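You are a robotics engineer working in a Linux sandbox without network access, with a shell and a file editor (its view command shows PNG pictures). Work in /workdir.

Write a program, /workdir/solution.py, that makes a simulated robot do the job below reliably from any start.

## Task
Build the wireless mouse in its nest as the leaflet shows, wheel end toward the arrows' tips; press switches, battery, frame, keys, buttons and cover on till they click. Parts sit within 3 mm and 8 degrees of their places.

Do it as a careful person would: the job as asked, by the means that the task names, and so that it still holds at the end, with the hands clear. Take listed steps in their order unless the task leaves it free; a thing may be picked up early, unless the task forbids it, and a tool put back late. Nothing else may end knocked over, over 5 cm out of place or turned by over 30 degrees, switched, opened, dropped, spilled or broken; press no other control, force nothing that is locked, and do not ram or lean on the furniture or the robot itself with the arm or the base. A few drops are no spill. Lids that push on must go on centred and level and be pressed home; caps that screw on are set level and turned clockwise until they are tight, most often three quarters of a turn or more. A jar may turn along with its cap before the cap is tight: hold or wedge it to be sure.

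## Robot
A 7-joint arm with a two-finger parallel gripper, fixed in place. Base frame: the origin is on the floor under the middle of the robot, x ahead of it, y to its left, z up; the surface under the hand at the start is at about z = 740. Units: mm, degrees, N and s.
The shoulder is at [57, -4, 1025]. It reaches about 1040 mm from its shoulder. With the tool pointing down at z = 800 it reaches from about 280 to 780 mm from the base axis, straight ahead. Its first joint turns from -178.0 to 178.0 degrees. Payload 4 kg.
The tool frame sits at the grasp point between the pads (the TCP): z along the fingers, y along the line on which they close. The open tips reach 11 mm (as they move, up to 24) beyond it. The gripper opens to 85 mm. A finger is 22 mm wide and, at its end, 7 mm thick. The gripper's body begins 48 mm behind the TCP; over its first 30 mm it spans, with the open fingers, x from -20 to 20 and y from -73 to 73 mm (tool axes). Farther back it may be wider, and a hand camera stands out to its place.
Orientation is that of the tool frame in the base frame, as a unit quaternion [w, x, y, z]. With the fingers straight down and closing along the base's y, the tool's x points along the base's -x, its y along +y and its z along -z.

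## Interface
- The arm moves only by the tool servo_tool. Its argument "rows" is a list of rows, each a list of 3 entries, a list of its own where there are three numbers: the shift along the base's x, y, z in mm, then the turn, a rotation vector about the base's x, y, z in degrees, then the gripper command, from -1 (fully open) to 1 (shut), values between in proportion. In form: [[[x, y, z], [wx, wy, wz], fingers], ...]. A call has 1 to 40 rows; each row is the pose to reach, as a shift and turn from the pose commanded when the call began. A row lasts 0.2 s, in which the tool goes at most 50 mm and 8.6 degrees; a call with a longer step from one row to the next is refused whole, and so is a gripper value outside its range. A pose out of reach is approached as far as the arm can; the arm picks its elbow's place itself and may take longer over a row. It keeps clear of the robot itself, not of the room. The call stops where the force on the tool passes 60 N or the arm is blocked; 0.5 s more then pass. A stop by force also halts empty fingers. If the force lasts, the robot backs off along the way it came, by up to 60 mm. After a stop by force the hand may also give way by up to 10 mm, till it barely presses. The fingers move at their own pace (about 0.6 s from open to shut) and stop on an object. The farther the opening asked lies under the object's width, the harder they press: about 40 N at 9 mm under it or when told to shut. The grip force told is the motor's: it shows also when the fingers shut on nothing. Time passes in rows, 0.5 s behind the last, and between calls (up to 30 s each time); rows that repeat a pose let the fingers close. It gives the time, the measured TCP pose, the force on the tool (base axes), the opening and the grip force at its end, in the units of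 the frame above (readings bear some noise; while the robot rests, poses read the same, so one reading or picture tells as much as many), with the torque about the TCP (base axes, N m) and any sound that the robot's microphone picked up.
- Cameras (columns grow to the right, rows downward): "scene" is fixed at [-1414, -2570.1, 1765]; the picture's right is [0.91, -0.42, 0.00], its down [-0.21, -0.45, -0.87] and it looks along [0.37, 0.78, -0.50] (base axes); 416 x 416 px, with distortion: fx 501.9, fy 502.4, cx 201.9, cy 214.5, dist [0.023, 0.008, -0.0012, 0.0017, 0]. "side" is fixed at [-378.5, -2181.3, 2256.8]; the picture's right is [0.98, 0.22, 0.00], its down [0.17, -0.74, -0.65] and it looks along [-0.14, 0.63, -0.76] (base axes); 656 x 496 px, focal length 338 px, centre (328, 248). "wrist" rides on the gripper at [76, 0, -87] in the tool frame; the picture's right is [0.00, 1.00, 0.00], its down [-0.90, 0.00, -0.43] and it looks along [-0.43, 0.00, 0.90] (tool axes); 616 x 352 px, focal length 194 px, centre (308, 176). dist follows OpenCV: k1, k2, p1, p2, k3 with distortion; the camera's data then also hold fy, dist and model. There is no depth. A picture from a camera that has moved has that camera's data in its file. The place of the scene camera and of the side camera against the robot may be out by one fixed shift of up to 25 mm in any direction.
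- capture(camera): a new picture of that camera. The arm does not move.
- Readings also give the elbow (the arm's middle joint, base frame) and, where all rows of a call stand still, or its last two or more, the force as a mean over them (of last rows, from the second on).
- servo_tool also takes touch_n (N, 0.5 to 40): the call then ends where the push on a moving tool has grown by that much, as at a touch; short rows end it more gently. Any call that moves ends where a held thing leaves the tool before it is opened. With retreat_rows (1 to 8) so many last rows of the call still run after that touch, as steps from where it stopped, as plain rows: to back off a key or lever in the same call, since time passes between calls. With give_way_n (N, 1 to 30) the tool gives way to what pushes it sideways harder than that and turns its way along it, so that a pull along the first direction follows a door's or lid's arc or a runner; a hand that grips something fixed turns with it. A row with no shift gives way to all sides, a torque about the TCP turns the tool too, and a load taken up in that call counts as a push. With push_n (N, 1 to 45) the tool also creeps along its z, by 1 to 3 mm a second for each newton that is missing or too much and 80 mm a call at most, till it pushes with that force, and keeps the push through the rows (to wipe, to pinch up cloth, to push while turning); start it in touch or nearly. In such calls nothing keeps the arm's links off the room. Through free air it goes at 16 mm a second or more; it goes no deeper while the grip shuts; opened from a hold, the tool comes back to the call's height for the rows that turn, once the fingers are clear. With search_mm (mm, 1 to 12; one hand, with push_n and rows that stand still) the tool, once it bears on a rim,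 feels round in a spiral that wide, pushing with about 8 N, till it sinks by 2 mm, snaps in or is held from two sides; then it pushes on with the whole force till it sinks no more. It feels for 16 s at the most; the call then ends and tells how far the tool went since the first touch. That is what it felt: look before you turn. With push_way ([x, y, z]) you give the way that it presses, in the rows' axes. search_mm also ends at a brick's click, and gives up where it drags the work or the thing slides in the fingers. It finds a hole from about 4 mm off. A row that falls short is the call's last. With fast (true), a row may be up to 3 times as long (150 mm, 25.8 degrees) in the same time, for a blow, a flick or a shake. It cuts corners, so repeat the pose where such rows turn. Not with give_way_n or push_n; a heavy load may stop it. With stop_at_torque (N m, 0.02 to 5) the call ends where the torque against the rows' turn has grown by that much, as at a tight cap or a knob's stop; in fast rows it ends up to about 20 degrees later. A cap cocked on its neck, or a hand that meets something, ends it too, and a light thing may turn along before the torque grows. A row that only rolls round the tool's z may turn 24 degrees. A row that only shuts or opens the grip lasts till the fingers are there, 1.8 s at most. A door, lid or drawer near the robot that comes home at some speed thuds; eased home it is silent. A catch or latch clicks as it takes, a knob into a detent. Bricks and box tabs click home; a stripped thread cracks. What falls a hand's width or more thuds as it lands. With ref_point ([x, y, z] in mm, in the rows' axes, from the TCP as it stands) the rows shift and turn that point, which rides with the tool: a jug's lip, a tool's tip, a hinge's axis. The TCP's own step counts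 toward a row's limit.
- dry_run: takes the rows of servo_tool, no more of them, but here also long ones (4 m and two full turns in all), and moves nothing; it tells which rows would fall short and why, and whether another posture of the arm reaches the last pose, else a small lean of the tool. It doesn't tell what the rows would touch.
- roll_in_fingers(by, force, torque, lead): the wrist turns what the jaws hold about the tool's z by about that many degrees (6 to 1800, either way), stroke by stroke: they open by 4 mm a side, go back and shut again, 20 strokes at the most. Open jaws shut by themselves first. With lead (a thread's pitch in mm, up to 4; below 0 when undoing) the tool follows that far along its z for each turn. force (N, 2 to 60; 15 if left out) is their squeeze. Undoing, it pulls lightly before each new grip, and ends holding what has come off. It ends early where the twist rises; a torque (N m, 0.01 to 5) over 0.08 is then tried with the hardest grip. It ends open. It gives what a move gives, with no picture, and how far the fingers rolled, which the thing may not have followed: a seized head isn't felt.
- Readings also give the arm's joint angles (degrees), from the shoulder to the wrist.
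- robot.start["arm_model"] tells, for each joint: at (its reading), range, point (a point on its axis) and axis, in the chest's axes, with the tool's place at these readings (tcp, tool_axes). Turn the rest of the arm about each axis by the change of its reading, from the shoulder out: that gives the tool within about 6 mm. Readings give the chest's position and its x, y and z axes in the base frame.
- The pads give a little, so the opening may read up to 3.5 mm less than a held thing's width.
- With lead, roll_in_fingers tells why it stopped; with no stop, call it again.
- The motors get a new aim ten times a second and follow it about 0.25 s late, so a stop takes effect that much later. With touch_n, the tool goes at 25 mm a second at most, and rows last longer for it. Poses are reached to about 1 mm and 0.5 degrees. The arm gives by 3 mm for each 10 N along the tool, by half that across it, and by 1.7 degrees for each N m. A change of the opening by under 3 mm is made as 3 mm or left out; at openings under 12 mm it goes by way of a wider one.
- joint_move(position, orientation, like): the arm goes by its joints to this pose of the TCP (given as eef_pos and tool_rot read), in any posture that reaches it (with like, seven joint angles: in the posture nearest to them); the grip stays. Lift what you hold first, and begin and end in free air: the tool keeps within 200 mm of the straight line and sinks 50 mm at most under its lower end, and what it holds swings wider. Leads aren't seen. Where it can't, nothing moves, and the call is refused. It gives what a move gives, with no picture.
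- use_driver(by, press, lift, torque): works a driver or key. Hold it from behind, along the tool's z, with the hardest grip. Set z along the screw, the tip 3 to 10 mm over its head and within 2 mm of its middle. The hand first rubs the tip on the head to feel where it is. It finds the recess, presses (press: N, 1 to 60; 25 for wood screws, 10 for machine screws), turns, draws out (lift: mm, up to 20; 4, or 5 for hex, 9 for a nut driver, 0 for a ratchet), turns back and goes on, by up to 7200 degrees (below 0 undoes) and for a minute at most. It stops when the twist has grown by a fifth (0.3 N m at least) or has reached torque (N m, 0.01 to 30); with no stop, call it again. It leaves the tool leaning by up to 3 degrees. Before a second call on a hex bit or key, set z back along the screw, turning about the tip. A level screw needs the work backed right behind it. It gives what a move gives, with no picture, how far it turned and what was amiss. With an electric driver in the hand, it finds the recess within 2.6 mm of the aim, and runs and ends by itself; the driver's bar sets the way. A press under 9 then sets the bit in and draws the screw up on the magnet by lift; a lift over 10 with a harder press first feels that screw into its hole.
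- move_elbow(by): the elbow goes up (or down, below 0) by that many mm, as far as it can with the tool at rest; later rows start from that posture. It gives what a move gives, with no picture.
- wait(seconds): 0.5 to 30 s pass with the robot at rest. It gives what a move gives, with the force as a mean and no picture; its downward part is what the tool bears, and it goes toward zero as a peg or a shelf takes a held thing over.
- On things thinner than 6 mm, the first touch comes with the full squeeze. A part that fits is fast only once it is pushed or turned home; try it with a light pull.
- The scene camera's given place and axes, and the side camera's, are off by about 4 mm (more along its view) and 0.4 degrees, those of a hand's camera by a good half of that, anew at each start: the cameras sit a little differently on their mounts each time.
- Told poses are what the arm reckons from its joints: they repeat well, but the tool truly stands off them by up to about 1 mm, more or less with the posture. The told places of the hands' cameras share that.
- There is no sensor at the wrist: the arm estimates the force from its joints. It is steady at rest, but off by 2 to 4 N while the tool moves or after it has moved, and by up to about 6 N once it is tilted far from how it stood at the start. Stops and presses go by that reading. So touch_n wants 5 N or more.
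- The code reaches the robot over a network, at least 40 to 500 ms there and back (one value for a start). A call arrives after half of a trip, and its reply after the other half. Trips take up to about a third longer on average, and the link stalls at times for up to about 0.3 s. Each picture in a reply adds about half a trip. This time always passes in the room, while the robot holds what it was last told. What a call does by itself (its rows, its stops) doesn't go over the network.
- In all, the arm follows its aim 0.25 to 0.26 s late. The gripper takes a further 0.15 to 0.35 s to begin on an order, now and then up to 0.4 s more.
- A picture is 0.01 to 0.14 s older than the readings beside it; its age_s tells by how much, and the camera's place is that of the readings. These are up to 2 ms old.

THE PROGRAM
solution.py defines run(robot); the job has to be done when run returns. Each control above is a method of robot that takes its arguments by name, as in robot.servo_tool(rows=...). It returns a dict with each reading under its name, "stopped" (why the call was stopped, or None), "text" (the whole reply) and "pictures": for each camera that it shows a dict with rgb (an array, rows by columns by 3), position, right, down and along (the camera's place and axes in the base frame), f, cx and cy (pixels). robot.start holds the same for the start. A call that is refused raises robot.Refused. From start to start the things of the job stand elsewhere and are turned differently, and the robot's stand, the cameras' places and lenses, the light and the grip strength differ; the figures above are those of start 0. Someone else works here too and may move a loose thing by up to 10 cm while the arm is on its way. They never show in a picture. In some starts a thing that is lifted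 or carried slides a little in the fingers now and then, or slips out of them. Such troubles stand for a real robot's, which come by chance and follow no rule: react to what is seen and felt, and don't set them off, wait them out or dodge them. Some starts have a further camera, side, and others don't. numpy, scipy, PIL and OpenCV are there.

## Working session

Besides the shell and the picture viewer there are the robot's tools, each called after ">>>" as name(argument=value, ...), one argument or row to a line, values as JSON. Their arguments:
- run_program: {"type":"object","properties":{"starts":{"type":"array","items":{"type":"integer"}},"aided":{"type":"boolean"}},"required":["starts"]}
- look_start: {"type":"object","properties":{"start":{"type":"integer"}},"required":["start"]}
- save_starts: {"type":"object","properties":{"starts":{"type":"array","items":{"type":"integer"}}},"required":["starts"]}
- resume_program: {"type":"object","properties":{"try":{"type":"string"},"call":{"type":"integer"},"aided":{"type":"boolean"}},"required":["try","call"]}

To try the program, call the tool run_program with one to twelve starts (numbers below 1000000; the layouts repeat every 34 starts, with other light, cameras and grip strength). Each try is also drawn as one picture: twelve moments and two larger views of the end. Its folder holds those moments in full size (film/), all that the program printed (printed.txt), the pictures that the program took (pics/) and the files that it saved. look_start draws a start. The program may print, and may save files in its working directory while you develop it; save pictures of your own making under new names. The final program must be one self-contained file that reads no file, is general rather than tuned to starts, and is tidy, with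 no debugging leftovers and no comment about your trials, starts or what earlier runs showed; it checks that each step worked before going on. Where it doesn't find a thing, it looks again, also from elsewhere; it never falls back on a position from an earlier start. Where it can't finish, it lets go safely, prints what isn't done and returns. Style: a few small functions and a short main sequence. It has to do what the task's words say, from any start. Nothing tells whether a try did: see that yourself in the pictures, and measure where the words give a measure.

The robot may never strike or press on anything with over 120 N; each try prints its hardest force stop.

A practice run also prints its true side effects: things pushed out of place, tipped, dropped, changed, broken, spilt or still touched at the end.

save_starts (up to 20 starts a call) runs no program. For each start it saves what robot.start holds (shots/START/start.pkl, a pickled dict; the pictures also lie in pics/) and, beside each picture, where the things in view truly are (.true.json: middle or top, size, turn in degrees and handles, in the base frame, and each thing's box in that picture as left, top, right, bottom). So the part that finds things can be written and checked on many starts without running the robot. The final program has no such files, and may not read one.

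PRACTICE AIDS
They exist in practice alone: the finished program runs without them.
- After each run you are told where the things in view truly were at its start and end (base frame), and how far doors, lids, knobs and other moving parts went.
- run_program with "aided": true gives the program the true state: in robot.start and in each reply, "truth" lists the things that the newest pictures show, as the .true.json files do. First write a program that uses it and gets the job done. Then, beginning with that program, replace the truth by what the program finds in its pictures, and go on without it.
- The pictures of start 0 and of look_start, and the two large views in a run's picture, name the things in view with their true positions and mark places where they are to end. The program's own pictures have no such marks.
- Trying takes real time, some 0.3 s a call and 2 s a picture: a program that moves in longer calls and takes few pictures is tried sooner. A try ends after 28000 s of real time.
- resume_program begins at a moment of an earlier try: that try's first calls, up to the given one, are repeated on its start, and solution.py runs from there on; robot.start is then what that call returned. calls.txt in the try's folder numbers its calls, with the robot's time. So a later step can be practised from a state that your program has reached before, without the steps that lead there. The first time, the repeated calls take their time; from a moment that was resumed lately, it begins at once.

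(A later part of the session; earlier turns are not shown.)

```bash
cd /workdir && sed -n 140,500p solution.py
```

```text
            leave = np.where(slope > 0, -height / slope, 1).min(1)
            hidden |= (leave > np.maximum(enter, 0)) & (owner != k)
        return hidden

    def edges(self, eye):
        """Points on the edges that show from the eye, and the edges' directions."""
        front1, front2 = (((eye - self.points) * n).sum(1) > 0 for n in (self.n1, self.n2))
        shown = np.flatnonzero((front1 != front2) | (front1 & self.sharp))
        shown = shown[~self.hides(self.points[shown], eye, self.owner[shown])]
        return self.points[shown], self.ways[shown]


def tip_depth(gap):
    """How far the finger tips reach beyond the TCP at this opening."""
    return np.sqrt(57.15 ** 2 - (gap / 2 - 5.6) ** 2) - 32.75


def hand_balls(gap):
    """The middles, in the tool frame, and the radii of balls that hold the hand with its camera and the wrist."""
    tip, half = tip_depth(gap), gap / 2
    pairs = [(0, half + 5, tip - 10, 15.5), (0, half + 12, tip - 32, 17), (0, half + 16, tip - 52, 21), (0, 42, -70, 33),
             (72, 25, -95, 28)]
    balls = np.array([(x, s * y, z, radius) for s in SIDES for x, y, z, radius in pairs]
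                     + [(0, 0, -back, radius) for back, radius in ((30, 20), (100, 45), (170, 52), (240, 52), (310, 60))])
    return balls[:, :3], balls[:, 3]


def finger_shape(gap):
    """The gripper in the tool frame; its marks are the pads' edges that stand out against the table."""
    tip, half = tip_depth(gap), gap / 2
    pads = [box(0, s * (half + 3.5), 21.4, 7, tip - 37.5, tip) for s in SIDES]
    links = [box(0, s * (half + 11), 17, 8, tip - 45, tip - 8) for s in SIDES]
    knuckles = [box(0, s * (half + 34), 39, 70, -70, tip - 46) for s in SIDES]
    edges = np.array([[(-10.7, half, tip - 35), (-10.7, half, tip)], [(-10.7, half, tip), (10.7, half, tip)],
                      [(10.7, half + 7, tip - 8), (10.7, half + 7, tip - 2)]])
    return Shape(blocks=pads + links + knuckles + [box(0, 0, 42, 150, -70, -46)], marks=[*edges, *edges * [1, -1, 1]])


# ---------------------------------------------------------------- pictures

MOUNT = shift(75.7, 0, -87) @ turn(y=-25.5) @ turn(z=90)    # the hand camera's nominal place on the tool
MAT = np.array([0.45, 1.0, 0.78])                           # the table's green; colours are scaled to it


def covered(size, clouds, margin):
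    """A mask of the picture's border and of the convex hulls of these clouds of pixels, widened by a margin."""
    mask = np.zeros(size, np.uint8)
    for pixels in clouds:
        cv2.fillConvexPoly(mask, cv2.convexHull(np.rint(pixels).astype(np.int32)), 1)
    return cv2.dilate(mask, np.ones((2 * margin + 1,) * 2), borderValue=1) > 0


class View:
    """A picture of the hand camera, with the poses of the tool and the camera."""

    def __init__(self, picture, tool, mount, gap, held=None):
        self.rgb = picture["rgb"].astype(np.float32)
        self.light = (self.rgb / 255) ** 2.2
        self.focal, self.centre = picture["f"], np.array([picture["cx"], picture["cy"]]) - 0.5
        self.size = np.array(self.rgb.shape[1::-1])
        self.tool, self.camera, self.fingers = tool, tool @ mount, finger_shape(gap)
        soft = cv2.GaussianBlur(self.rgb, (0, 0), 0.6) + 4
        red, green, blue = soft[..., 0] / soft[..., 1], soft[..., 1], soft[..., 2] / soft[..., 1]
        mat = (red < 0.7) & (blue > 0.6) & (blue < 1) & (green > 45)
        self.colour = soft * MAT / (np.median(soft[mat], 0) if mat.any() else 110 * MAT)
        self.tint = self.colour[..., ::2] / self.colour[..., 1:2]
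        self.thing = np.linalg.norm(self.tint - MAT[::2], axis=2) > 0.17
        solids = [hull.points for hull in self.fingers.hulls] + ([] if held is None else [held])
        self.open = ~covered(green.shape, [self.project(apply(tool, points)) for points in solids], 3)

    def project(self, points, camera=None):
        local = apply(inv(self.camera if camera is None else camera), points)
        return local[..., :2] / np.maximum(local[..., 2:], 1) * self.focal + self.centre

    def ground(self, pixels, z):
        """Where the rays through these pixels meet the level z."""
        rays = np.c_[(pixels - self.centre) / self.focal, np.ones(len(pixels))] @ self.camera[:3, :3].T
        eye = self.camera[:3, 3]
        return eye + rays * (z - eye[2]) / np.minimum(rays[:, 2:], -0.05)

    def pixels(self, points):
        return np.moveaxis(np.clip(np.rint(self.project(points)), 0, self.size - 1).astype(int), -1, 0)

    def read(self, layer, points):
        """A layer's values where these points show."""
        u, v = self.pixels(points)
        return layer[v, u]

    def signs(self, u, v, z):
        """The length and width of a patch of pixels at the level z, and its hue, vividness and brightness."""
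        width, length = np.sqrt(12 * np.abs(np.linalg.eigvalsh(np.cov(self.ground(np.c_[u, v], z)[:, :2].T))))
        vivid = np.linalg.norm(self.tint[v, u] - MAT[::2], axis=1)
        red, green, blue = self.colour[v, u][vivid >= np.median(vivid)].mean(0)
        tint = np.array([red, blue]) / green - MAT[::2]
        return np.array([length, width, bearing(tint), np.linalg.norm(tint), green])

    def blobs(self, z):
        """The middles and signs of the loose things that show whole on the mat."""
        _, labels, stats, _ = cv2.connectedComponentsWithStats((self.loose | ~self.open).astype(np.uint8))
        for label in 1 + np.flatnonzero((stats[1:, 4] >= 6) & (stats[1:, 4] < 20000)):
            v, u = np.nonzero(labels == label)
            middle = self.ground(np.c_[u, v], z).mean(0)
            if self.open[v, u].all() and self.slant(middle) < 1.25:
                yield middle, self.signs(u, v, z)

    def slant(self, points):
        """The tangent of the angle between straight down and the line of sight to these points."""
        rays = points - self.camera[:3, 3]
        return np.linalg.norm(rays[..., :2], axis=-1) / -rays[..., 2]

    def edginess(self):
        """How much of an edge there is at each pixel, for eight directions of the edge."""
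        down, right = np.gradient(cv2.GaussianBlur(self.rgb, (0, 0), 0.8), axis=(0, 1))
        angles = np.arange(8) * np.pi / 8
        rise = np.array([np.linalg.norm(down * np.cos(a) - right * np.sin(a), axis=2) for a in angles], np.float32)
        rise = np.maximum(rise - 1.3 * np.roll(rise, 4, 0) - 1, 0) * self.open
        return rise / (rise + 5)

    def agreement(self, shape, pose, shifts):
        """How well the shape's edges lie on the picture's, in this pose moved by each of the shifts."""
        points, ways = shape.edges(apply(inv(pose), self.camera[:3, 3]))
        points, ahead = (apply(pose, p[::len(p) // 70 + 1]) for p in (points, points + ways))
        direction = np.rint(bearing((self.project(ahead) - self.project(points)).T) / 22.5).astype(int) % 8
        u, v = self.pixels(points + shifts[:, None])
        return self.edginess[direction, v, u].mean(1)

    def match(self, shape, pose, others, reach):
        """Pairs a shape's edges with the picture's: (points, pixels found, normals, strengths)."""
        eye = self.camera[:3, 3]
        points, ways = shape.edges(apply(inv(pose), eye))
        for other, place in [*others, (self.fingers, self.tool)]:
            if other is not shape or place is not pose:
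                shown = ~other.hides(apply(inv(place) @ pose, points), apply(inv(place), eye))
                points, ways = points[shown], ways[shown]
        pixels = self.project(apply(pose, points))
        along = self.project(apply(pose, points + ways)) - pixels
        scale = np.linalg.norm(along, axis=1)
        keep = (pixels > 4).all(1) & (pixels < self.size - 5).all(1) & (scale > 0.25 * np.median(np.r_[scale, 0]))
        points, pixels, along = points[keep], pixels[keep], along[keep] / scale[keep, None]
        if not keep.any():
            return points, pixels, along, np.zeros(0)
        normals = along[:, ::-1] * [-1, 1]
        steps = np.arange(-reach - 1, reach + 1.01, 0.25)
        lines = pixels[:, None] + steps[:, None] * normals[:, None]
        profile = sum(cv2.remap(self.light, (lines + s * along[:, None]).astype(np.float32), None, cv2.INTER_CUBIC)
                      for s in (-0.6, 0, 0.6)) / 3
        rise = np.linalg.norm(profile[:, 4:] - profile[:, :-4], axis=2)
        before, here, after, steps = rise[:, :-2], rise[:, 1:-1], rise[:, 2:], steps[3:-3]
        merit = (here >= before) * (here > after) * here ** 0.35 * np.exp(-0.5 * (steps / (0.6 * reach)) ** 2)
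        best = np.arange(len(merit)), merit.argmax(1)
        a, b, c = before[best], here[best], after[best]
        offset = steps[best[1]] + np.clip(0.125 * (a - c) / np.minimum(a - 2 * b + c, -1e-9), -0.2, 0.2)
        grey = 255 * np.maximum(profile.mean((1, 2)), 0.003) ** (1 / 2.2)
        contrast = b * 116 * (grey / 255) ** -1.2
        strength = np.clip((contrast - 3) / (6 + 0.1 * grey), 0, 1) * (merit[best] > 0)
        return points, pixels + offset[:, None] * normals, normals, strength


def align(scene, spread, reaches):
    """Finds the values that lay the models' edges on the pictures', and tells which share of them fits.

    scene(values) lists (view, camera, shape, pose, other bodies); spread is how far each value may be off zero.
    """
    values, spread = np.zeros(len(spread)), np.array(spread, float)
    for reach in reaches:
        pairs = []
        for view, camera, shape, pose, others in scene(values):
            view.camera = camera
            pairs.append(view.match(shape, pose, others, reach))

        def misfit(trial):
            return np.concatenate([((view.project(apply(pose, points), camera) - found) * normals).sum(1)
                                   for (view, camera, _, pose, _), (points, found, normals, _) in zip(scene(trial), pairs)])

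        first, strength = misfit(values), np.concatenate([pair[3] for pair in pairs])
        slopes = np.stack([(misfit(values + nudge) - first) / 0.01 for nudge in 0.01 * np.eye(len(values))], 1)
        step = np.zeros(len(values))
        for _ in range(6):
            weighted = slopes.T * strength / (1 + ((first + slopes @ step) / (0.3 * reach)) ** 2)
            step = -np.linalg.solve(weighted @ slopes + np.diag(spread ** -2), weighted @ first + values / spread ** 2)
        values = values + step
    return values, np.sum(strength * np.exp(-((first + slopes @ step) / 0.6) ** 2)) / max(len(strength), 10)


def nudged(pose, values, axes=np.eye(4)):
    """The pose, shifted along and turned about these axes through its own origin."""
    frame = axes.copy()
    frame[:3, 3] = pose[:3, 3]
    return frame @ shift(*values[:3]) @ turn(*values[3:6]) @ inv(frame) @ pose


def fit(shape, pose, views, spread, others=(), axes=np.eye(4), reaches=(3, 2, 1.5, 1.25)):
    """The pose near the given one at which the shape fits the pictures, and how well (0 to 1)."""
    values, score = align(lambda v: [(view, view.camera, shape, nudged(pose, v, axes), others) for view in views],
                          spread, reaches)
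    return nudged(pose, values, axes), score


# ---------------------------------------------------------------- the parts (x right, y to the wheel end, z from the foot)

def inset(outline, by):
    sides = np.roll(outline, -1, 0) - outline
    inward = sides[:, ::-1] * [-1, 1] / np.linalg.norm(sides, axis=1)[:, None]
    before = np.roll(inward, 1, 0)
    return outline + by * (inward + before) / (1 + (inward * before).sum(1))[:, None]


def grip(x, y, z, heading, width, lean=0.0):
    """A hold on a part: the pose of the middle of the finger tips, and the part's width there."""
    return hand(x, y, z, heading, lean), width


class Part:
    """signs: ranges of its blob's length, width, hue, vividness and brightness on the table.

    hold: the grip for fitting it; others: further grips, for moving it on the table.
    comes: the turn and the height at which it is laid out; falls: the turns by which it may lie besides.
    turns: the turns about z after which it is the same.
    spot: for a box with a white spot on its top, how far to the sides of the middle the spot has ended,
    and the turns after which the box differs by that spot alone.
    """

    def __init__(self, name, shape, signs, hold, others, comes=((), 0), falls=(), turns=(0,), spot=None):
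        self.name, self.shape, self.signs = name, shape, np.reshape(signs, (-1, 5, 2))
        self.hold, self.others, self.turns, self.spot = hold, others, turns, spot
        self.size = np.ptp(shape.corners, axis=0)
        self.on_stand, self.large = comes[1] > 0, self.size.max() > 50
        self.middle = shape.corners.min(0) + self.size / 2
        self.rests = [raised(self.resting(turn(*comes[0])), comes[1]), *(self.resting(turn(*angles)) for angles in falls)]

    def resting(self, pose):
        """The pose, shifted so that the part's middle is over the origin and its lowest corner at zero."""
        return shift(*-apply(pose, self.middle)[:2], -apply(pose, self.shape.corners)[:, 2].min()) @ pose

    def tints(self, view):
        """A mask of the pixels that have about the part's colour."""
        tint = np.moveaxis(view.tint - MAT[::2], -1, 0)
        low, high = self.signs[:, 2, 0].min() - 8, self.signs[:, 2, 1].max() + 8
        return (low < bearing(tint)) & (bearing(tint) < high) & (np.hypot(*tint) > 0.7 * self.signs[0, 3, 0])

    def resembles(self, signs):
        return ((self.signs[..., 0] <= signs) & (signs <= self.signs[..., 1])).all(1).any()


OUTLINE = both_sides([[7.6, -57], [16.6, -53], [23.6, -46.3], [27.7, -35.2], [29, -18.2], [28.65, 0], [27.9, 20],
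                      [26.9, 37], [23.1, 47.4], [17.5, 54], [7.9, 56.3]])
NEST = Shape(marks=[level(rect(0, 0, 103.1, 154.9), 0)]
             + [level([[s * 41 - 6, 24], [s * 41 + 6, 24], [s * 41, 44.1]], 0) for s in SIDES])
POCKETS = [(0, -3.7, 20.6, 14.8, 5.4), (0, -21.5, 36.6, 13.9, 7.1)] + [(x, -37.1, 10.8, 10.6, 7.3) for x in (-14, 0, 14)]
BOTTOM = Part(
    "bottom",
    Shape(hollow=[np.r_[level(OUTLINE, 0, 7), level(inset(OUTLINE, 2.5), 10.4)]],
          blocks=[level(inset(OUTLINE, 1), 0.5, 2)],
          sharp=[box(s * 16.45, 24.3, 2.3, 33.9, 2.4, 7.8) for s in SIDES] + [box(s * 8, 33.3, 5.5, 7.4, 2.4, 18) for s in SIDES],
          marks=[level(rect(x, y, w + 2.2, l + 2.2), top) for x, y, w, l, top in POCKETS]),
    [96, 125, 48, 66, 15, 40, 0.3, 0.55, 0, 0.76], grip(0, -5, 1.5, 90, 57.6), [grip(0, 33.3, 9, 0, 7.4)], falls=[(175,)])
LENS = Part(
    "lens", Shape(sharp=[box(0, 0, 19.9, 13.8, 0, 3.6), box(0, 0, 9.7, 7.4, 3.6, 12.5)]),
    [12, 29, 9, 23, 15, 40, 0.25, 0.55, 0.95, 3], grip(0, 0, 6.8, 0, 7.4),
    [grip(0, 0, 0.8, 0, 13.8), grip(0, 0, 0.8, 90, 19.9)], falls=[(110,), (0, 120), (180,)], turns=(0, 180))
BOARD = Part(
    "board",
    Shape(sharp=[box(-13.45, -5, 10.8, 13.8, 1.6, 9.2), box(14.55, -5, 6.9, 12, 1.6, 6.8)],
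          smooth=[box(x, y, 8.25, 15.07, 1.6, 3.7) for x, y in ((-16.4, 17), (16.4, 17), (0, -5))],
          marks=[level(both_sides([[19.5, -27], [21, -25.5], [21, 26.8], [11.2, 26.8], [11.2, 3.4]]), 1.2),
                 level(rect(0, -19, 12.4, 10), 1.6)] + [level(disc(s * 16.4, -21, 1.8, 8), 1.6) for s in SIDES]),
    [62, 84, 55, 72, 0, 22, 0.3, 0.6, 0.7, 3], grip(-17, -5, 5, 0, 13.8),
    [grip(-13.45, -5, 4.5, 0, 13.8), grip(-13.45, -8, 4.5, 90, 10.8)], comes=((), 12), falls=[()])
SWITCH = Part(
    "switch", Shape(sharp=[box(0, 0, 5.9, 12.6, 0, 7)]),
    [6, 24, 5, 18, -6, 14, 0.6, 3, 0, 3], grip(0, 0, 2.6, 0, 12.6), [grip(0, 0, 1, 90, 5.9)],
    comes=((0, 90), 0), falls=[(), (90,)], turns=(0, 180), spot=(2.7, [(0, 180)]))
WHEEL = Part(
    "wheel",
    Shape(smooth=[apply(turn(y=90), level(disc(0, 0, radius, 24), -half, half)) for radius, half in ((12.9, 3.4), (1.5, 9))]),
    [[41, 60, 39, 53, -8, 22, 0.3, 0.65, 0.8, 1.8], [16, 38, 8, 32, -20, 25, 0.3, 0.7, 0.3, 3]],
    grip(0, 0, 4.5, 90, 6.8), [grip(0, 0, -2, 0, 25.8)],
    comes=((), 5.7), falls=[(), (0, 64)], turns=(0, 180))
WEIGHT = Part(
    "weight", Shape(sharp=[level(disc(0, 0, 4.8, 20), 0, 13.8)]),
    [8, 28, 8, 17, -70, -22, 0.3, 1, 0, 3], grip(3, 0, 8.7, 0, 9.8), [grip(0, 0, 4, 0, 9.8)],
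    falls=[(0, 90)], turns=range(0, 360, 30))
BATTERY = Part(
    "battery", Shape(smooth=[box(0, 0, 35.2, 12.6, 0, 12.5)], marks=[level(rect(0, 0, 22.1, 8.1), 12.5)]),
    [12, 50, 11, 32, 50, 100, 0.4, 1.3, 0, 3], grip(0, 0, 8.8, 90, 35.2), [grip(0, 0, 2, 0, 12.6)],
    falls=[(180,), (0, 90)], turns=(0, 180), spot=(5.3, [(90,), (180,), (270,)]))
HOLES = [both_sides([[12.5, -43.4], [15.7, -42.1], [16.9, -39], [16.9, -15.7], [15.7, -12.6], [12.5, -11.3]]),
         rect(0, 33.4, 9.3, 28.2)]
FRAME = Part(
    "frame",
    Shape(smooth=[level(OUTLINE, 0, 11.6), level(both_sides([[18.6, 51], [17.5, 54], [7.9, 56.3]]), 8.6, 15.4)],
          sharp=[box(0, 7.5, 10, 23.5, 11.6, 15)], marks=[level(hole, 11.6) for hole in HOLES],
          inner=[level(inset(OUTLINE, 2), 0), *(level(hole, 10.5) for hole in HOLES)]),
    [98, 128, 54, 70, 15, 40, 0.3, 0.55, 0.7, 1.4], grip(0, -3, 2, 90, 57.6), [grip(0, -50.2, 2, 0, 13.6)], falls=[(180,)])
KEY = Part(
    "key", Shape(sharp=[box(0, 0, 6.7, 8.6, 0, 15.1)]),
    [7, 27, 6, 20, -22, -6, 0.45, 1.6, 0, 3], grip(0, -5.5, 8, 90, 6.7), [grip(0, 0, 3, 0, 8.6)],
    comes=((0, 90), 0), falls=[(), (90,)], turns=(0, 180), spot=(2.7, [(0, 180)]))
BUTTON_TOP = np.array([[11.8, -27.8, 15.8], [10.3, -14.8, 15.3], [11.8, -0.6, 10], [11.5, 15, 6.5], [11.5, 27.8, 3],
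                       [-4.2, 27.4, 3.8], [-7.3, 24.2, 3.4], [-9.7, 14.8, 3.1], [-10.6, -6.1, 3.9], [-11.45, -27.9, 5.2],
                       [-0.4, -27.8, 12.3]])
LEFT, RIGHT = (Part(
    name, Shape(smooth=[np.r_[BUTTON_TOP, BUTTON_TOP * [1, 1, 0]] * [s, 1, 1]]),
    [49, 74, 18, 38, 12, 40, 0.3, 0.55, 1.3, 4], grip(0, 0, -0.9, 0, 55.6), [grip(0, -10, 0, 90, 22.6)],
    falls=[(-76, -143 * s), (0, 90 * s)])
    for name, s in (("left button", 1), ("right button", -1)))
COVER_RIM = both_sides([[7.55, -26.2], [16.3, -22.4], [22.8, -15.8], [27.5, -4], [29.1, 12.4], [28.6, 26.5]])
COVER_TOP = both_sides([[4, 26.2, 16.5], [12.2, 26.2, 14.9], [21.8, 26.2, 10.8], [4, 10, 16.6], [13, 10, 14.5],
                        [21, 10, 10.5], [4, -3, 14.5], [13, -3, 12.5], [7.2, -15.4, 11.5]])
COVER = Part(
    "cover", Shape(smooth=[np.r_[level(COVER_RIM, 0, 5.1), COVER_TOP]]),
    [49, 70, 45, 60, 15, 40, 0.3, 0.55, 1.2, 4], grip(0, 13, 0.8, 90, 58), [grip(0, 0, 0.8, 0, 52.7)], falls=[(171,), (-90,)])
PARTS = [BOTTOM, LENS, BOARD, SWITCH, WHEEL, WEIGHT, BATTERY, FRAME, KEY, LEFT, RIGHT, COVER]


def upright(pose):
    return pose[2, 2] > 0.95


ON_TABLE = [3, 3, 0.01, 0.01, 0.01, 8]     # how far a fit may shift and turn a part
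ANYHOW = [3, 3, 3, 12, 12, 8]


def around(point, radius):
    """Points all about this one, on its level."""
    grid = np.stack(np.meshgrid(*[np.arange(-radius, radius + 0.1, 1.5)] * 2, [0]), -1).reshape(-1, 3)
    return point + grid[np.linalg.norm(grid, axis=1) <= radius]


def search(part, rests, views, points, spread=ON_TABLE, weight=lambda pose: 1):
    """Tries the part in these rests, turned every way, at each of the points; gives the best pose, and how well it fits."""
    middle, guesses = points.mean(0), []
    for rest in rests:
        poses = [at(*middle, yaw) @ rest for yaw in np.linspace(0, 360, int(1.3 * part.size.max()) + 12, endpoint=False)]
        merits = np.array([sum(view.agreement(part.shape, pose, points - middle) for view in views) for pose in poses])
        best = merits.max(1)
        peaks = [k for k in np.argsort(-best) if best[k] >= np.take(best, [k - 1, k + 1], mode="wrap").max()]
        guesses += [(best[k], shift(*points[merits[k].argmax()] - middle) @ poses[k]) for k in peaks[:4]]
    guesses.sort(key=lambda guess: -guess[0])

    def explained(found):
        length = sum(len(part.shape.edges(apply(inv(found[0]), view.camera[:3, 3]))[0]) for view in views)
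        return (found[1] - 0.15) * length ** 0.7 * weight(found[0])

    return max((fit(part.shape, pose, views, spread) for _, pose in guesses[:24]), key=explained)


# ---------------------------------------------------------------- the arm

def told_pose(reading):
    pose = shift(*reading["eef_pos"])
    pose[:3, :3] = Rotation.from_quat(np.roll(reading["tool_rot"], -1)).as_matrix()
    return pose


def told_camera(picture):
    pose = shift(*picture["position"])
    pose[:3, :3] = Rotation.from_matrix(np.stack([picture[k] for k in ("right", "down", "along")], 1)).as_matrix()
    return pose
```

```bash
cd /workdir && sed -n 662,1105p solution.py; sed -n 1160,1250p solution.py
```

```text
def cell(layer, points):
    """A map's values at these points."""
    index = np.clip(np.rint((points[..., :2] - CELLS[0, 0]) / CELL).astype(int), 0, np.array(layer.shape) - 1)
    return layer[index[..., 0], index[..., 1]]


def room(blocked):
    """How far each cell is from a blocked one."""
    return CELL * cv2.distanceTransform((~blocked).astype(np.uint8), cv2.DIST_L2, 5)


def large_patches(cells):
    """Those of the cells that lie in a square of them, turned any way, that is wider than the nest."""
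    corners = [apply(at(25, 25, 0, angle), level(rect(0, 0, 30, 30), 0))[:, :2] for angle in range(0, 90, 6)]
    squares = [covered((51, 51), [square], 0).astype(np.uint8) for square in corners]
    return np.any([cv2.morphologyEx(cells.astype(np.uint8), cv2.MORPH_OPEN, square) for square in squares], 0)


def spot_nest(view, z):
    """The nest's rough pose, from its two orange arrows on a light plate; None if it doesn't show."""
    red, green, blue = np.moveaxis(view.rgb, -1, 0)
    orange = (red > 1.22 * blue) & (red > 1.12 * green) & (red > 90)
    _, _, stats, middles = cv2.connectedComponentsWithStats(orange.astype(np.uint8))
    arrows = view.ground(middles[1:][stats[1:, 4] >= 3], z)
    inside = level(list(itertools.product(np.linspace(-44, 44, 5), np.linspace(-70, 70, 7))), 0)
    beside = level([(x, y) for x in range(-60, 61, 20) for y in range(-88, 89, 22) if abs(x) == 60 or abs(y) == 88], 0)
    best, nest = 0.6, None
    for a, b in itertools.permutations(arrows, 2):
        if abs(np.linalg.norm(b - a) - 82) < 6:
            pose = at(*(a + b) / 2, bearing(b - a)) @ shift(y=-30.7)
            light = view.read(view.thing & (view.rgb.min(2) > 80), apply(pose, inside)).mean()
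            merit = light * (1 - view.read(view.thing, apply(pose, beside)).mean())
            if merit > best:
                best, nest = merit, pose
    return nest


class Bench:
    """What is known of the table: the nest, where parts were seen, what is bare, and what has been fitted."""

    def __init__(self, arm):
        self.arm, self.table = arm, 740.2
        self.bare = np.zeros(CELLS.shape[:2], bool)
        self.ever_bare = self.bare.copy()
        self.sightings = []     # (middle, size and colour) of things on the mat
        self.left = []          # (part, point) where the hand has put one down or lost one
        self.failed = []        # poses of the tool in which it didn't get hold of a part
        self.fitted = []        # the steps that are done
        self.headroom, self.away = np.full(self.bare.shape, np.inf), np.zeros(3)
        self.nest, self.reference, self.edges = np.eye(4), None, None

    def look(self):
        """Takes a picture and brings the map and the sightings up to date."""
        view, points = self.arm.view(), self.points()
        shown = view.read(view.open, points) & (view.slant(points) < 1.25)
        bare = ~view.read(view.thing, points)
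        self.bare[shown] = bare[shown]
        self.ever_bare |= shown & bare
        nest = [] if self.edges is None else [np.r_[self.edges, apply(self.nest, NEST.corners - [0, 0, 10])]]
        view.loose = view.thing & ~covered(view.thing.shape, map(view.project, nest), 1)
        view.things = [(middle, signs) for middle, signs in view.blobs(self.table + 6) if kinds(signs)]
        crowded = cv2.dilate((view.thing | ~view.open).astype(np.uint8), np.ones((9, 9))) > 0
        self.sightings = [(middle, signs) for middle, signs in self.sightings if view.read(crowded, middle)
                          and all(np.linalg.norm(middle - new) > 15 for new, _ in view.things)] + view.things
        return view

    def points(self):
        return np.dstack([CELLS, np.full(self.bare.shape, self.table)])

    def find_nest(self, first):
        """Finds the nest in the picture of the start, or else from high over the table."""
        arm, nest = self.arm, None
        if first:
            nest = spot_nest(arm.view(arm.robot.start["pictures"]["wrist"]), self.table + 10)
        else:
            arm.go(raised(arm.aim, max(0, self.table + 150 - arm.aim[2, 3])))
        arm.swing(arm.unpolar(430, 0, self.table + 300))
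        for radius, angle in itertools.product((520, 600), (0, 45, -45, 22, -22)):
            if nest is None:
                arm.go(arm.unpolar(radius, angle, self.table + 300))
                nest = spot_nest(arm.view(), self.table + 10)
        if nest is None:
            raise Trouble("the nest wasn't found")
        self.nest = nest

    def survey(self, turned=0):
        """Looks the table over in three arcs, and learns where tall things stand."""
        arm = self.arm
        radius, angle = arm.polar(self.nest)[:2]
        arcs = ((360, 12, (-51, -17, 17, 51)), (490, 12, (50, 25, 0, -25, -50)),
                (np.clip(radius + 50, 580, 660), 22, (-42, -21, 0, 21, 42)))
        for reach, lean, angles in arcs:
            for side in angles:
                self.look_from(arm.unpolar(reach, angle + side + turned, self.table + 210, 0, 0, lean, 0))
        self.find_leaflets()

    def find_leaflets(self):
        """Takes large patches of the map that were never seen bare for leaflets; finds which way the nest's own one leans."""
        behind = apply(inv(self.nest), self.points())[..., 1] > -100
        self.headroom = room(large_patches(binary_fill_holes(~self.ever_bare & behind)))
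        left, right = cell(self.headroom, apply(self.nest, [(-120, 60, 0), (120, 60, 0)]))
        self.away = apply(turn(z=np.clip(bearing([240, right - left]), -15, 15)), self.nest[:3, 1])

    def calibrate(self):
        """Finds how the camera sits on the tool, and the nest's exact pose, from views all round the nest."""
        arm, views = self.arm, []
        for heading, back, height in ((0, 50, 55), (90, 25, 80), (90, 70, 48), (180, 50, 55), (260, 25, 80), (260, 55, 48)):
            self.travel(self.nest @ turn(z=heading) @ hand(-back, 0, height, 0))
            views.append(arm.view())

        def scene(nest, values):
            mount = MOUNT @ shift(*values[6:9]) @ turn(*values[9:])
            return [(view, view.tool @ mount, shape, pose, ()) for view in views
                    for shape, pose in ((NEST, nudged(nest, values)), (view.fingers, view.tool))]

        guesses = [self.nest] + [nest for view in views if (nest := spot_nest(view, self.table + 10)) is not None]
        spread, reaches = [20, 20, 0.3, 0.01, 0.01, 20, 5, 5, 8, 1, 1, 1], (12, 9, 7, 5, 3, 2, 1.5, 1.25, 1.25)
        fits = [(nest, *align(functools.partial(scene, nest), spread, reaches)) for nest in guesses]
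        nest, values, score = max(fits, key=lambda found: found[2])
        if score < 0.5:
            raise Trouble("the camera couldn't be calibrated on the nest")
        arm.mount, self.nest = MOUNT @ shift(*values[6:9]) @ turn(*values[9:]), nudged(nest, values)
        self.table = self.nest[2, 3] - 10

    def clearances(self, pose, gap=None):
        """How far the hand's balls and the held part are from the leaflets, which lean away by 1 in 2, in this pose."""
        arm = self.arm
        balls, radii = hand_balls(arm.gap if gap is None else gap)
        if arm.part:
            balls, radii = np.r_[balls, [apply(arm.held, arm.part.middle)]], np.r_[radii, arm.part.size.max() / 2]
        balls = apply(pose, balls)
        return cell(self.headroom, balls - 0.5 * (balls[:, 2:] - self.table - 14) * self.away) - 1.12 * radii

    def tightness(self, pose, gap=None):
        """How much the hand, in this pose, lacks of its berth."""
        return np.linalg.norm(np.maximum(BERTH - self.clearances(pose, gap), 0))

    def allows(self, pose, gap=85, margin=6):
        """Whether the hand, open so wide, can come down to this pose."""
        return all(self.arm.reaches(p) and self.clearances(p, gap).min() > margin for p in (pose, raised(pose, 40)))

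    def way_out(self, pose, height):
        """From this pose up to the height, then in small steps to where the hand has its berth."""
        poses = [raised(pose, max(0, height - pose[2, 3]))]
        while self.tightness(poses[-1]) and len(poses) < 15:
            steps = [shift(*apply(turn(z=angle), [8, 0, 2])) @ poses[-1] for angle in range(0, 360, 20)]
            poses.append(min(filter(self.arm.reaches, steps), key=self.tightness, default=poses[-1]))
        return poses

    def way_round(self, start, end):
        """Poses that lead from the start to the end, drawn back from the leaflet as far as need be."""
        arm = self.arm
        margin = min(BERTH, *self.clearances(start), *self.clearances(end)) * 0.75
        for back in (0, 40, 80, 140, 220):
            drawn = [shift(*-back * self.away) @ pose for pose in (start, end)]
            poses = [start, *filter(arm.reaches, drawn if back else []), end]
            if all(self.clearances(pose).min() > max(margin, 0) for pose, _ in arm.path(poses, 20)):
                return poses
        raise Trouble("there is no clear way")

    def travel(self, goal):
        """Moves to the goal over the things on the table, and slowly where it is near the leaflet."""
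        arm = self.arm
        below = tip_depth(arm.gap) + (12 if arm.part else 0)
        height = max(self.table + 48 + below, min(arm.aim[2, 3], goal[2, 3]))
        if self.tightness(arm.aim):
            arm.go(*self.way_out(arm.aim, height), pace=10)
        arm.unwind(self.table + 250)
        end, *way_in = self.way_out(goal, height)[::-1]
        way = self.way_round(raised(arm.aim, max(0, height - arm.aim[2, 3])), end)
        arm.go(*way, *([] if way_in else [goal]), pace=32 if arm.part else 45)
        if way_in:
            arm.go(*way_in, goal, pace=10)

    def look_from(self, pose):
        self.travel(pose)
        return self.look()

    def wide_look_from(self, pose):
        """A view with the fingers out of the way; they open only where there is room for it."""
        if self.arm.gap < 80:
            if self.tightness(self.arm.aim, 85):
                self.travel(pose)
            self.arm.open(85)
        return self.look_from(pose)

    def overview(self):
        """Two views of the whole nest, always from the same places."""
        return [self.wide_look_from(self.nest @ hand(-44, y, 56, 0)) for y in (-55, 20)]

    def remember(self, views):
        """Keeps what the nest looks like now, and where the edges of the things in it run."""
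        self.reference, self.edges = views, np.vstack([apply(pose, shape.points) for shape, pose in self.bodies()])

    def spare_clicks(self):
        """How many clicks more have been heard than the fitted parts account for."""
        return self.arm.clicks - sum(step.press is not None for step in self.fitted)

    def on_nest(self, points):
        return (abs(apply(inv(self.nest), points))[..., :2] < [50, 76]).all(-1)

    def bodies(self, nest=None):
        """The shapes and poses of the nest and of what is fitted in it."""
        nest = self.nest if nest is None else nest
        return [(NEST, nest)] + [(step.part.shape, nest @ step.place) for step in self.fitted]


def kinds(signs):
    return [part for part in PARTS if part.resembles(signs)]


# ---------------------------------------------------------------- finding loose parts

PATIENCE = 3    # after so many failed grasps at one part, another of its kind is preferred


def overlook(bench, point, slant=0):
    """A close view from above a point of the table, or from one side with this slant."""
    outward = bearing(point - bench.arm.shoulder)
    leans, twists = (0, 12, -12, 25, -25, 38, 50), (0, 30, -30, 60, -60)
    for margin, lean, twist, side in itertools.product((20, 8), leans, twists, SIDES):
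        tool = hand(0, 0, 0, outward + twist, lean)
        eye = at(*point[:2], bench.table + 160, outward + twist) @ shift(-160 * np.tan(np.radians(lean - 8)), 160 * side * slant)
        tool = shift(*(eye - tool @ MOUNT)[:3, 3]) @ tool
        tool = raised(tool, max(0, bench.table + 62 - tool[2, 3]))
        if bench.allows(tool, margin=margin):
            return bench.wide_look_from(tool)
    raise Trouble("it can't be looked at")


def silhouette(view, part, pose, margin):
    return covered(view.thing.shape, [view.project(apply(pose, part.shape.corners))], margin)


def shows_colour(view, part, pose):
    """Whether a brightly coloured part's own colour, or the wheel's dark tread, shows where it would be in this pose."""
    v, u = np.nonzero(silhouette(view, part, pose, 0) & view.open)
    if part is WHEEL:
        return np.sum(view.colour[v, u, 1] < 0.7) > 0.2 * len(u)
    return part.signs[0, 3, 1] < 1 or len(u) > 9 and part.resembles(view.signs(u, v, pose[2, 3] + 6))


def stands_alone(view, part, pose):
    """Whether the part, in this pose, makes up most of a blob, or is on its stand."""
    outline = silhouette(view, part, pose, 0) & view.open
    _, labels = cv2.connectedComponents((view.thing & view.open).astype(np.uint8))
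    blob = np.isin(labels, labels[outline & view.thing])
    return part.on_stand or (outline & blob).sum() > 0.45 * (outline | blob).sum()


def rock(part, pose, views, weight):
    """The best fit from tilts all about this pose."""
    for _ in range(3):
        guesses = [pose @ shift(*part.middle) @ turn(x, y) @ shift(*-part.middle) for x in (-4, 0, 4) for y in (-7, 0, 7)]
        fits = [fit(part.shape, guess, views, ANYHOW) for guess in guesses]
        pose, score = max(fits, key=lambda found: found[1] * weight(found[0]))
    return pose, score


def search_tilted(bench, part, views, middle, weight=lambda pose: 1):
    """Seeks a part that lies tilted on other things, about this middle; a large one again about the best pose so far."""
    tilts = np.minimum(20, 900 / part.size[1::-1]) * [(x, y) for x in range(-2, 3) for y in range(-2, 3) if not x * y]
    rests = [part.resting(turn(*tilt) @ rest) for rest in part.rests[:1 if part.size.max() > 100 else None] for tilt in tilts]
    for _ in range(3):
        feet = np.unique(np.maximum(middle[2] - np.arange(0, 8 + part.size[2], 2.5), bench.table))
        points = np.vstack([around(np.r_[middle[:2], z], min(9, 2 + part.size.max() / 4)) for z in feet])
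        pose, score = search(part, rests, views, points, ANYHOW, weight)
        if part.large:
            pose, score = rock(part, pose, views, weight)
        if score > 0.42 or not part.large:
            break
        middle = apply(pose, part.middle) + [0, 0, 5]
    return pose, score


def examine(bench, part, point, lost=False):
    """Looks closely for the part about a point of the table; gives its pose and the view, or None.

    It is sought at the blobs that resemble it, then at the point and, if it was lost there, wherever something new lies.
    A second view is taken if the first leaves a doubt, or if the part may have fallen over.
    """
    views, point = [view := overlook(bench, point)], np.r_[point[:2], bench.table]
    blobs = [middle for middle, signs in view.things if part.resembles(signs) and np.linalg.norm(middle - point) < 50 + 60 * lost]
    blobs.sort(key=lambda middle: np.linalg.norm(middle - point))
    places = [("blob", around(np.r_[middle[:2], bench.table], 14)) for middle in blobs] or [("point", around(point, 14))]
    if lost:
        points = around(point, 90)
        new = cell(bench.ever_bare, points) & view.read(view.loose & part.tints(view), points + [0, 0, 3])
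        places.append(("new", points[new]))
    disturbed = part.rests[1:] and any(kind is part and np.linalg.norm(point - left) < 110 for kind, left in bench.left)
    for reason, points in places:
        if not len(points):
            continue
        pose, score = search(part, part.rests[:1], [view], points)
        if score < 0.42 or disturbed or not shows_colour(view, part, pose):
            views = views if views[1:] else [view, overlook(bench, point, 0.55)]
            rests = [rest for rest in part.rests if disturbed or upright(rest) or not part.large]
            pose, score = search(part, rests, views, points)
        if reason == "new" and part.large and score < 0.4 and len(points) > 150:
            leaning = search_tilted(bench, part, views, np.median(points, 0) + [0, 0, 8])
            pose, score = leaning if leaning[1] > max(score + 0.08, 0.36) else (pose, score)
        twin = {LEFT: RIGHT, RIGHT: LEFT}.get(part)
        rival = search(twin, twin.rests[:1], views, points)[1] - 0.1 * (not upright(pose)) if twin else 0
        least = max(rival, 0.31 if reason == "blob" or part.large else 0.38)
        coloured = any(shows_colour(each, part, pose) for each in views)
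        alone = any(stands_alone(each, part, pose) for each in views)
        if score > least and coloured and (alone or reason != "point") and not bench.on_nest(pose[:3, 3]):
            view.others = view.thing & ~silhouette(view, part, pose, 3)
            return right_way_round(bench, part, pose, view) if part.spot else pose, view
    return None


def changes(bench, view, before):
    """A mask of the largest patch in which the nest looks other than before."""
    pixels = np.indices(view.size).T.reshape(-1, 2)
    points = view.ground(pixels, bench.nest[2, 3] + 4).reshape(*view.thing.shape, 3)
    old, near = before.read(before.colour, points), np.ones((3, 3))
    change = np.maximum(view.colour - 1.08 * cv2.dilate(old, near), 0.92 * cv2.erode(old, near) - view.colour).max(2)
    dazzled = np.minimum(view.rgb, before.read(before.rgb, points)).min(2) > 205
    changed = cv2.morphologyEx(((change > 0.06) & ~dazzled & view.open).astype(np.uint8), cv2.MORPH_OPEN, np.ones((3, 3)))
    _, labels = cv2.connectedComponents(cv2.dilate(changed, np.ones((7, 7))))
    return (changed > 0) & (labels == np.bincount(labels[(changed > 0) & bench.on_nest(points)], minlength=1).argmax())


def examine_nest(bench, part):
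    """Looks for the part where the nest has changed since the last step; gives its pose and a view, or None."""
    views = bench.overview()
    masks = [changes(bench, view, before) for view, before in zip(views, bench.reference)]
    if min(mask.sum() for mask in masks) < 50:
        return None
    rays = np.array([[view.ground(np.argwhere(mask)[:, ::-1], bench.nest[2, 3] + z).mean(0) for z in range(-7, 50)]
                     for view, mask in zip(views, masks)])
    middle = rays[:, np.linalg.norm(rays[0] - rays[1], axis=1).argmin()].mean(0)
    for view, mask in zip(views, masks):
        view.open &= cv2.dilate(mask.astype(np.uint8), np.ones((int(part.size.max() / 2) + 3,) * 2)) > 0
        view.others = np.zeros_like(mask)

    def overlap(pose):
        outlines = np.array([silhouette(view, part, pose, 0) & view.open for view in views])
        return (outlines & masks).sum() / (outlines | masks).sum()

    pose, score = search_tilted(bench, part, views, middle, overlap)
    return (pose, views[0]) if score > 0.3 and overlap(pose) > 0.22 else None


def finds(bench, part, near):
    """Looks for a loose part where it was left, then from the nest outward; surveys the table again if need be."""
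    if near is not None:
        yield examine(bench, part, near, lost=True)
    for turned in (6, -6, None):
        tried = []
        while points := [middle for middle, signs in bench.sightings if part.resembles(signs)
                         and all(np.linalg.norm(middle - old) > 20 for old in tried)]:
            tried.append(min(points, key=lambda point: np.linalg.norm(point - bench.nest[:3, 3])))
            yield examine(bench, part, tried[-1])
        if turned is not None:
            bench.survey(turned)
    for point in [point for kind, point in bench.left if kind is part][::-1]:
        yield examine(bench, part, point, lost=True)


def locate(bench, part, near):
    """A loose part's pose and a view of it; one that the hand has failed at again and again comes last."""
    doubtful = []
    for pose, view in filter(None, finds(bench, part, near)):
        if sum(apart(pose, tool) < 15 + part.size.max() / 2 for tool in bench.failed) < PATIENCE:
            return pose, view
        doubtful.append((pose, view))
    if not doubtful:
        raise Missing(f"no {part.name} is to be seen")
    del bench.failed[:-2]
    return doubtful[-1]


def whiteness(view, part, pose):
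    """How much the middle of the part's top stands out white."""
    points = np.array([[(x, s * part.spot[0], part.size[2] + 0.2) for s in (-1, 0, 1)] for x in np.linspace(-1, 1, 5)])
    if (view.camera - pose)[:3, 3] @ pose[:3, 2] < part.size[2] + 10:
        return 0.0
    pale = cv2.remap(view.colour.min(2), view.project(apply(pose, points)).astype(np.float32), None, cv2.INTER_LINEAR)
    return np.mean(pale[:, 1] - pale[:, ::2].max(1))


def right_way_round(bench, part, pose, view):
    """Finds the face of a box that has the white spot, from the sides too; if none shows it, it is underneath."""
    ways = [pose @ shift(*part.middle) @ turn(*angles) @ shift(*-part.middle) for angles in [(), *part.spot[1]]]
    white = np.array([whiteness(view, part, way) for way in ways])
    for k in np.argsort(-white):
        tools = [hand(*apply(pose, part.middle)[:2], bench.table + 55, bearing(ways[k][:3, 2]) + off) for off in (0, 40, -40)]
        tool = next((tool for tool in tools if bench.allows(tool, margin=20)), None)
        if white.max() < 0.15 and abs(ways[k][2, 2]) < 0.5 and tool is not None:
            view = bench.look_from(tool)
            white[k] = whiteness(view, part, fit(part.shape, ways[k], [view], ON_TABLE)[0])
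    return ways[np.argmax(white + [0.15 * (way[2, 2] < -0.5) for way in ways])]


# ---------------------------------------------------------------- taking parts and putting them down

TIPPED, ROLLED = 68, 80     # the greatest leans at which the hand puts a small and a large part down


class Grasp:
    """A hold on a part that lies in this pose: the fingers come to it askew and rolled by some degrees, open by some play."""

    def __init__(self, part, pose, hold, skew, roll, play):
        self.part, self.pose, self.hold, self.skew, self.roll, self.play = part, pose, hold, skew, roll, play
        self.gap = min(85, hold[1] + play + min(24, part.size.max()) * np.sin(np.radians(abs(skew))))
        self.risk = abs(skew) * (1 + hold[1] / 10) + roll ** 2 * hold[1] / 25 - play

    def tool(self, pose):
        tips = nudged(pose @ self.hold[0], [0, 0, 0, 0, 0, self.skew])
        rise = (self.gap / 2 + 4) * np.sin(np.radians(abs(self.roll)))
        return nudged(tips, [0, 0, rise, *self.roll * np.cross(tips[:3, 1], [0, 0, 1])]) @ shift(z=-tip_depth(self.hold[1]))

    def crowding(self, bench, view):
        """How many points of the fingers would come down on other things, and of the mouse would be in their way."""
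        tool, tip = self.tool(self.pose), tip_depth(self.gap)
        soles = apply(tool, [(x, s * (self.gap / 2 + out), tip - back) for x in (-11, -5, 0, 5, 11)
                             for s in SIDES for out, back in ((1, 0), (4, 0), (8, 0), (8, 8), (14, 11))])
        low = soles[:, 2] < bench.table + 12
        soles[:, 2] = bench.table + 3
        x, y, z = apply(inv(tool), bench.edges).T
        swept = (abs(x) < 11) & (abs(y) > self.hold[1] / 2) & (abs(y) < self.gap / 2 + np.where(z < tip - 8, 15, 7.5))
        return view.read(view.others, soles)[low].sum() + 10 * np.sum(swept & (z < tip_depth(self.hold[1]))) ** 0.5

    def snags(self, bench, view):
        """The crowding, and more if this grasp has failed before."""
        tool = self.tool(self.pose)
        failures = sum(np.linalg.norm((tool - old)[:3] * [12, 12, 12, 1]) < 4 for old in bench.failed)
        return self.crowding(bench, view) + 8 * failures

    def effort(self, bench, view):
        tool = self.tool(self.pose)
        _, _, _, twist, _, lean, _ = bench.arm.polar(tool)
        return self.risk + 5 * self.snags(bench, view) + abs(lean) / 3 + abs(twist) / 30 + bench.tightness(tool, self.gap) / 4


def easiest(bench, view, part, pose, holds, skews=(0,), rolls=(0,)):
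    """The easiest way to take a part by one of these holds, or None if the arm can take none."""
    grasps = [Grasp(part, pose, *way) for way in itertools.product(holds, skews, rolls, (12, 8, 5))]
    best, least = None, np.inf
    for grasp in sorted(grasps, key=lambda grasp: grasp.risk):
        if grasp.risk < least and bench.allows(grasp.tool(pose), min(85, grasp.gap + 8)):
def free_spot(bench, lean):
    """The tool's pose for putting the held part down with this lean, where the table is bare under the whole hand,
    and the point at which the part will come to rest.
    """
    arm, part, space = bench.arm, bench.arm.part, room(~bench.bare)
    spots = bench.points()[::4, ::4][(space > part.size.max() / 2 + 26)[::4, ::4] & (bench.headroom > 130)[::4, ::4]]
    spots = spots[abs(np.linalg.norm(spots[:, :2] - arm.shoulder[:2], axis=1) - 505) < 165]
    spots = spots[np.argsort(np.linalg.norm(spots - (arm.aim + bench.nest)[:3, 3] / 2, axis=1))]
    middles, radii = hand_balls(min(85, arm.gap + 40))
    for twists in ((0, 25, -25), (55, -55, 85, -85)):
        for spot, twist in itertools.product(spots, twists):
            heading = bearing(spot - arm.shoulder) + twist
            tool = hand(0, 0, 0, heading, lean)
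            corners = apply(tool @ arm.held, part.shape.corners)
            fall = apply(turn(z=heading), [-0.3 * np.ptp(corners[:, 2]) * (lean > TIPPED), 0, 0])
            tool = shift(*spot - fall - np.r_[corners.mean(0)[:2], corners[:, 2].min()]) @ tool
            balls = apply(tool, middles)
            if (bench.allows(tool) and bench.allows(raised(tool, 65)) and (lean <= TIPPED or bench.allows(tool @ shift(z=-45)))
                    and np.all((cell(space, balls) > radii) | (balls[:, 2] - radii > bench.table + 22))):
                return tool, spot
    raise Trouble("there is no free spot to put it")


def set_down(bench, lean):
    """Puts the held part on a free spot, with the fingers leaning that much, and notes where it is."""
    arm, (tool, spot) = bench.arm, free_spot(bench, lean)
    radius, angle = arm.polar(tool)[:2]
    upright_over, leaning_over = arm.unpolar(min(radius - 30, 640), angle, bench.table + 130), raised(tool, 105)
    if lean > 25:
        bench.travel(upright_over)
        arm.swing(leaning_over)
    bench.travel(raised(tool, 25))
    if not arm.feel(raised(tool, 4), 5, pace=4):
        arm.feel(raised(tool, -4), 5)
    bench.left.append((arm.part, spot))
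    let_go(arm, arm.gap + 12)
    arm.go(arm.aim @ shift(z=-45) if lean > TIPPED else raised(arm.aim, 15), pace=8)
    if lean > 25:
        arm.go(raised(arm.aim, (leaning_over - arm.aim)[2, 3]))
        arm.swing(upright_over)


# ---------------------------------------------------------------- standing parts up, and fetching them into reach

def turned_holds(part, holds):
    """These holds, on every side of the part that looks the same."""
    return [(turn(z=angle) @ tips, width) for tips, width in holds for angle in part.turns]


def tipping_holds(part, pose, table):
    """Holds with the pads' corners by which a lying part is tipped over, so that its top comes up."""
    lean = -12 if part is KEY else 0
    corners = apply(pose, part.shape.corners)
    for axis, side in itertools.product((0, 1), SIDES):
        way = side * np.cross(pose[:3, axis], [0, 0, 1])
        if abs(pose[2, axis]) < 0.2 and way @ pose[:3, 2] > -0.1 and (np.ptp(corners @ way) < 30 or part.large):
            face = corners[(part.shape.corners - part.middle)[:, axis] > part.size[axis] / 2 - 0.45].mean(0)
            face -= pose[:3, axis] * part.size[axis] / 2
            for cover in np.arange(4, 0, -0.25):
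                corner = np.r_[(face - cover * way)[:2], max(face[2] - cover, table + 0.7 - 21.4 * np.sin(np.radians(lean)))]
                tips = hand(*corner, bearing(way), lean) @ shift(x=10.7)
                if apply(hand(0, 0, 0, 0, TIPPED) @ shift(x=10.7) @ inv(tips), corners)[:, 2].min() < -1.8:
                    break
            yield inv(pose) @ tips, part.size[axis]


def rolling_holds(part, pose, table):
    """Holds by its sides by which a large part that is upside down is rolled over its lower end."""
    heading = bearing(np.copysign(1, pose[2, 1]) * pose[:3, 1])
    tips, width = next(hold for hold in (part.hold, *part.others) if abs(hold[0][0, 1]) > 0.9 and hold[1] > 20)
    for lean, along in itertools.product((-30, -24), (5, -3, 13)):
        yield inv(pose) @ at(*(pose @ tips)[:2, 3], table + 1.5, heading) @ hand(along, 0, 0, 0, lean) @ shift(x=-10.7), width


def moving_holds(part, pose, steepest):
    """Holds for moving a part as it lies, with the fingers leaning more and more."""
    if pose[2, 2] > 0.85:
        holds = turned_holds(part, [*part.others, part.hold])[::max(1, len(part.turns) // 4)]
    else:
        middle, heights = apply(pose, part.middle), apply(pose, part.shape.corners)[:, 2]
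        axes = min((pose @ turn(z=angle) for angle in part.turns), key=lambda turned: abs(turned[2, 0]))
        shallow = heights.max() - (3.8 if part.spot else 7.5)
        depths = {max(heights.min() + 0.8, middle[2] - 5), middle[2] - 1.5, max(middle[2] - 1.5, shallow)}
        holds = [(inv(pose) @ hand(*middle[:2], z, bearing(axes[:3, axis]) + 90), part.size[axis]) for z in sorted(depths)
                 for axis in range(3) if abs(axes[2, axis]) < max(0.4, abs(axes[2, :3]).min() + 0.1) and part.size[axis] < 70]
    for (tips, width), flip, lean in itertools.product(holds, (0, 180), range(-30, steepest + 1, 10)):
        corner = np.copysign(10.7, lean)
        for along in (-corner * max(1 - abs(lean) / 40, -0.15) + off for off in ([0] if lean else [0, 7, -7])):
            yield tips @ turn(z=flip) @ shift(x=along) @ turn(y=lean) @ shift(x=corner), width
```

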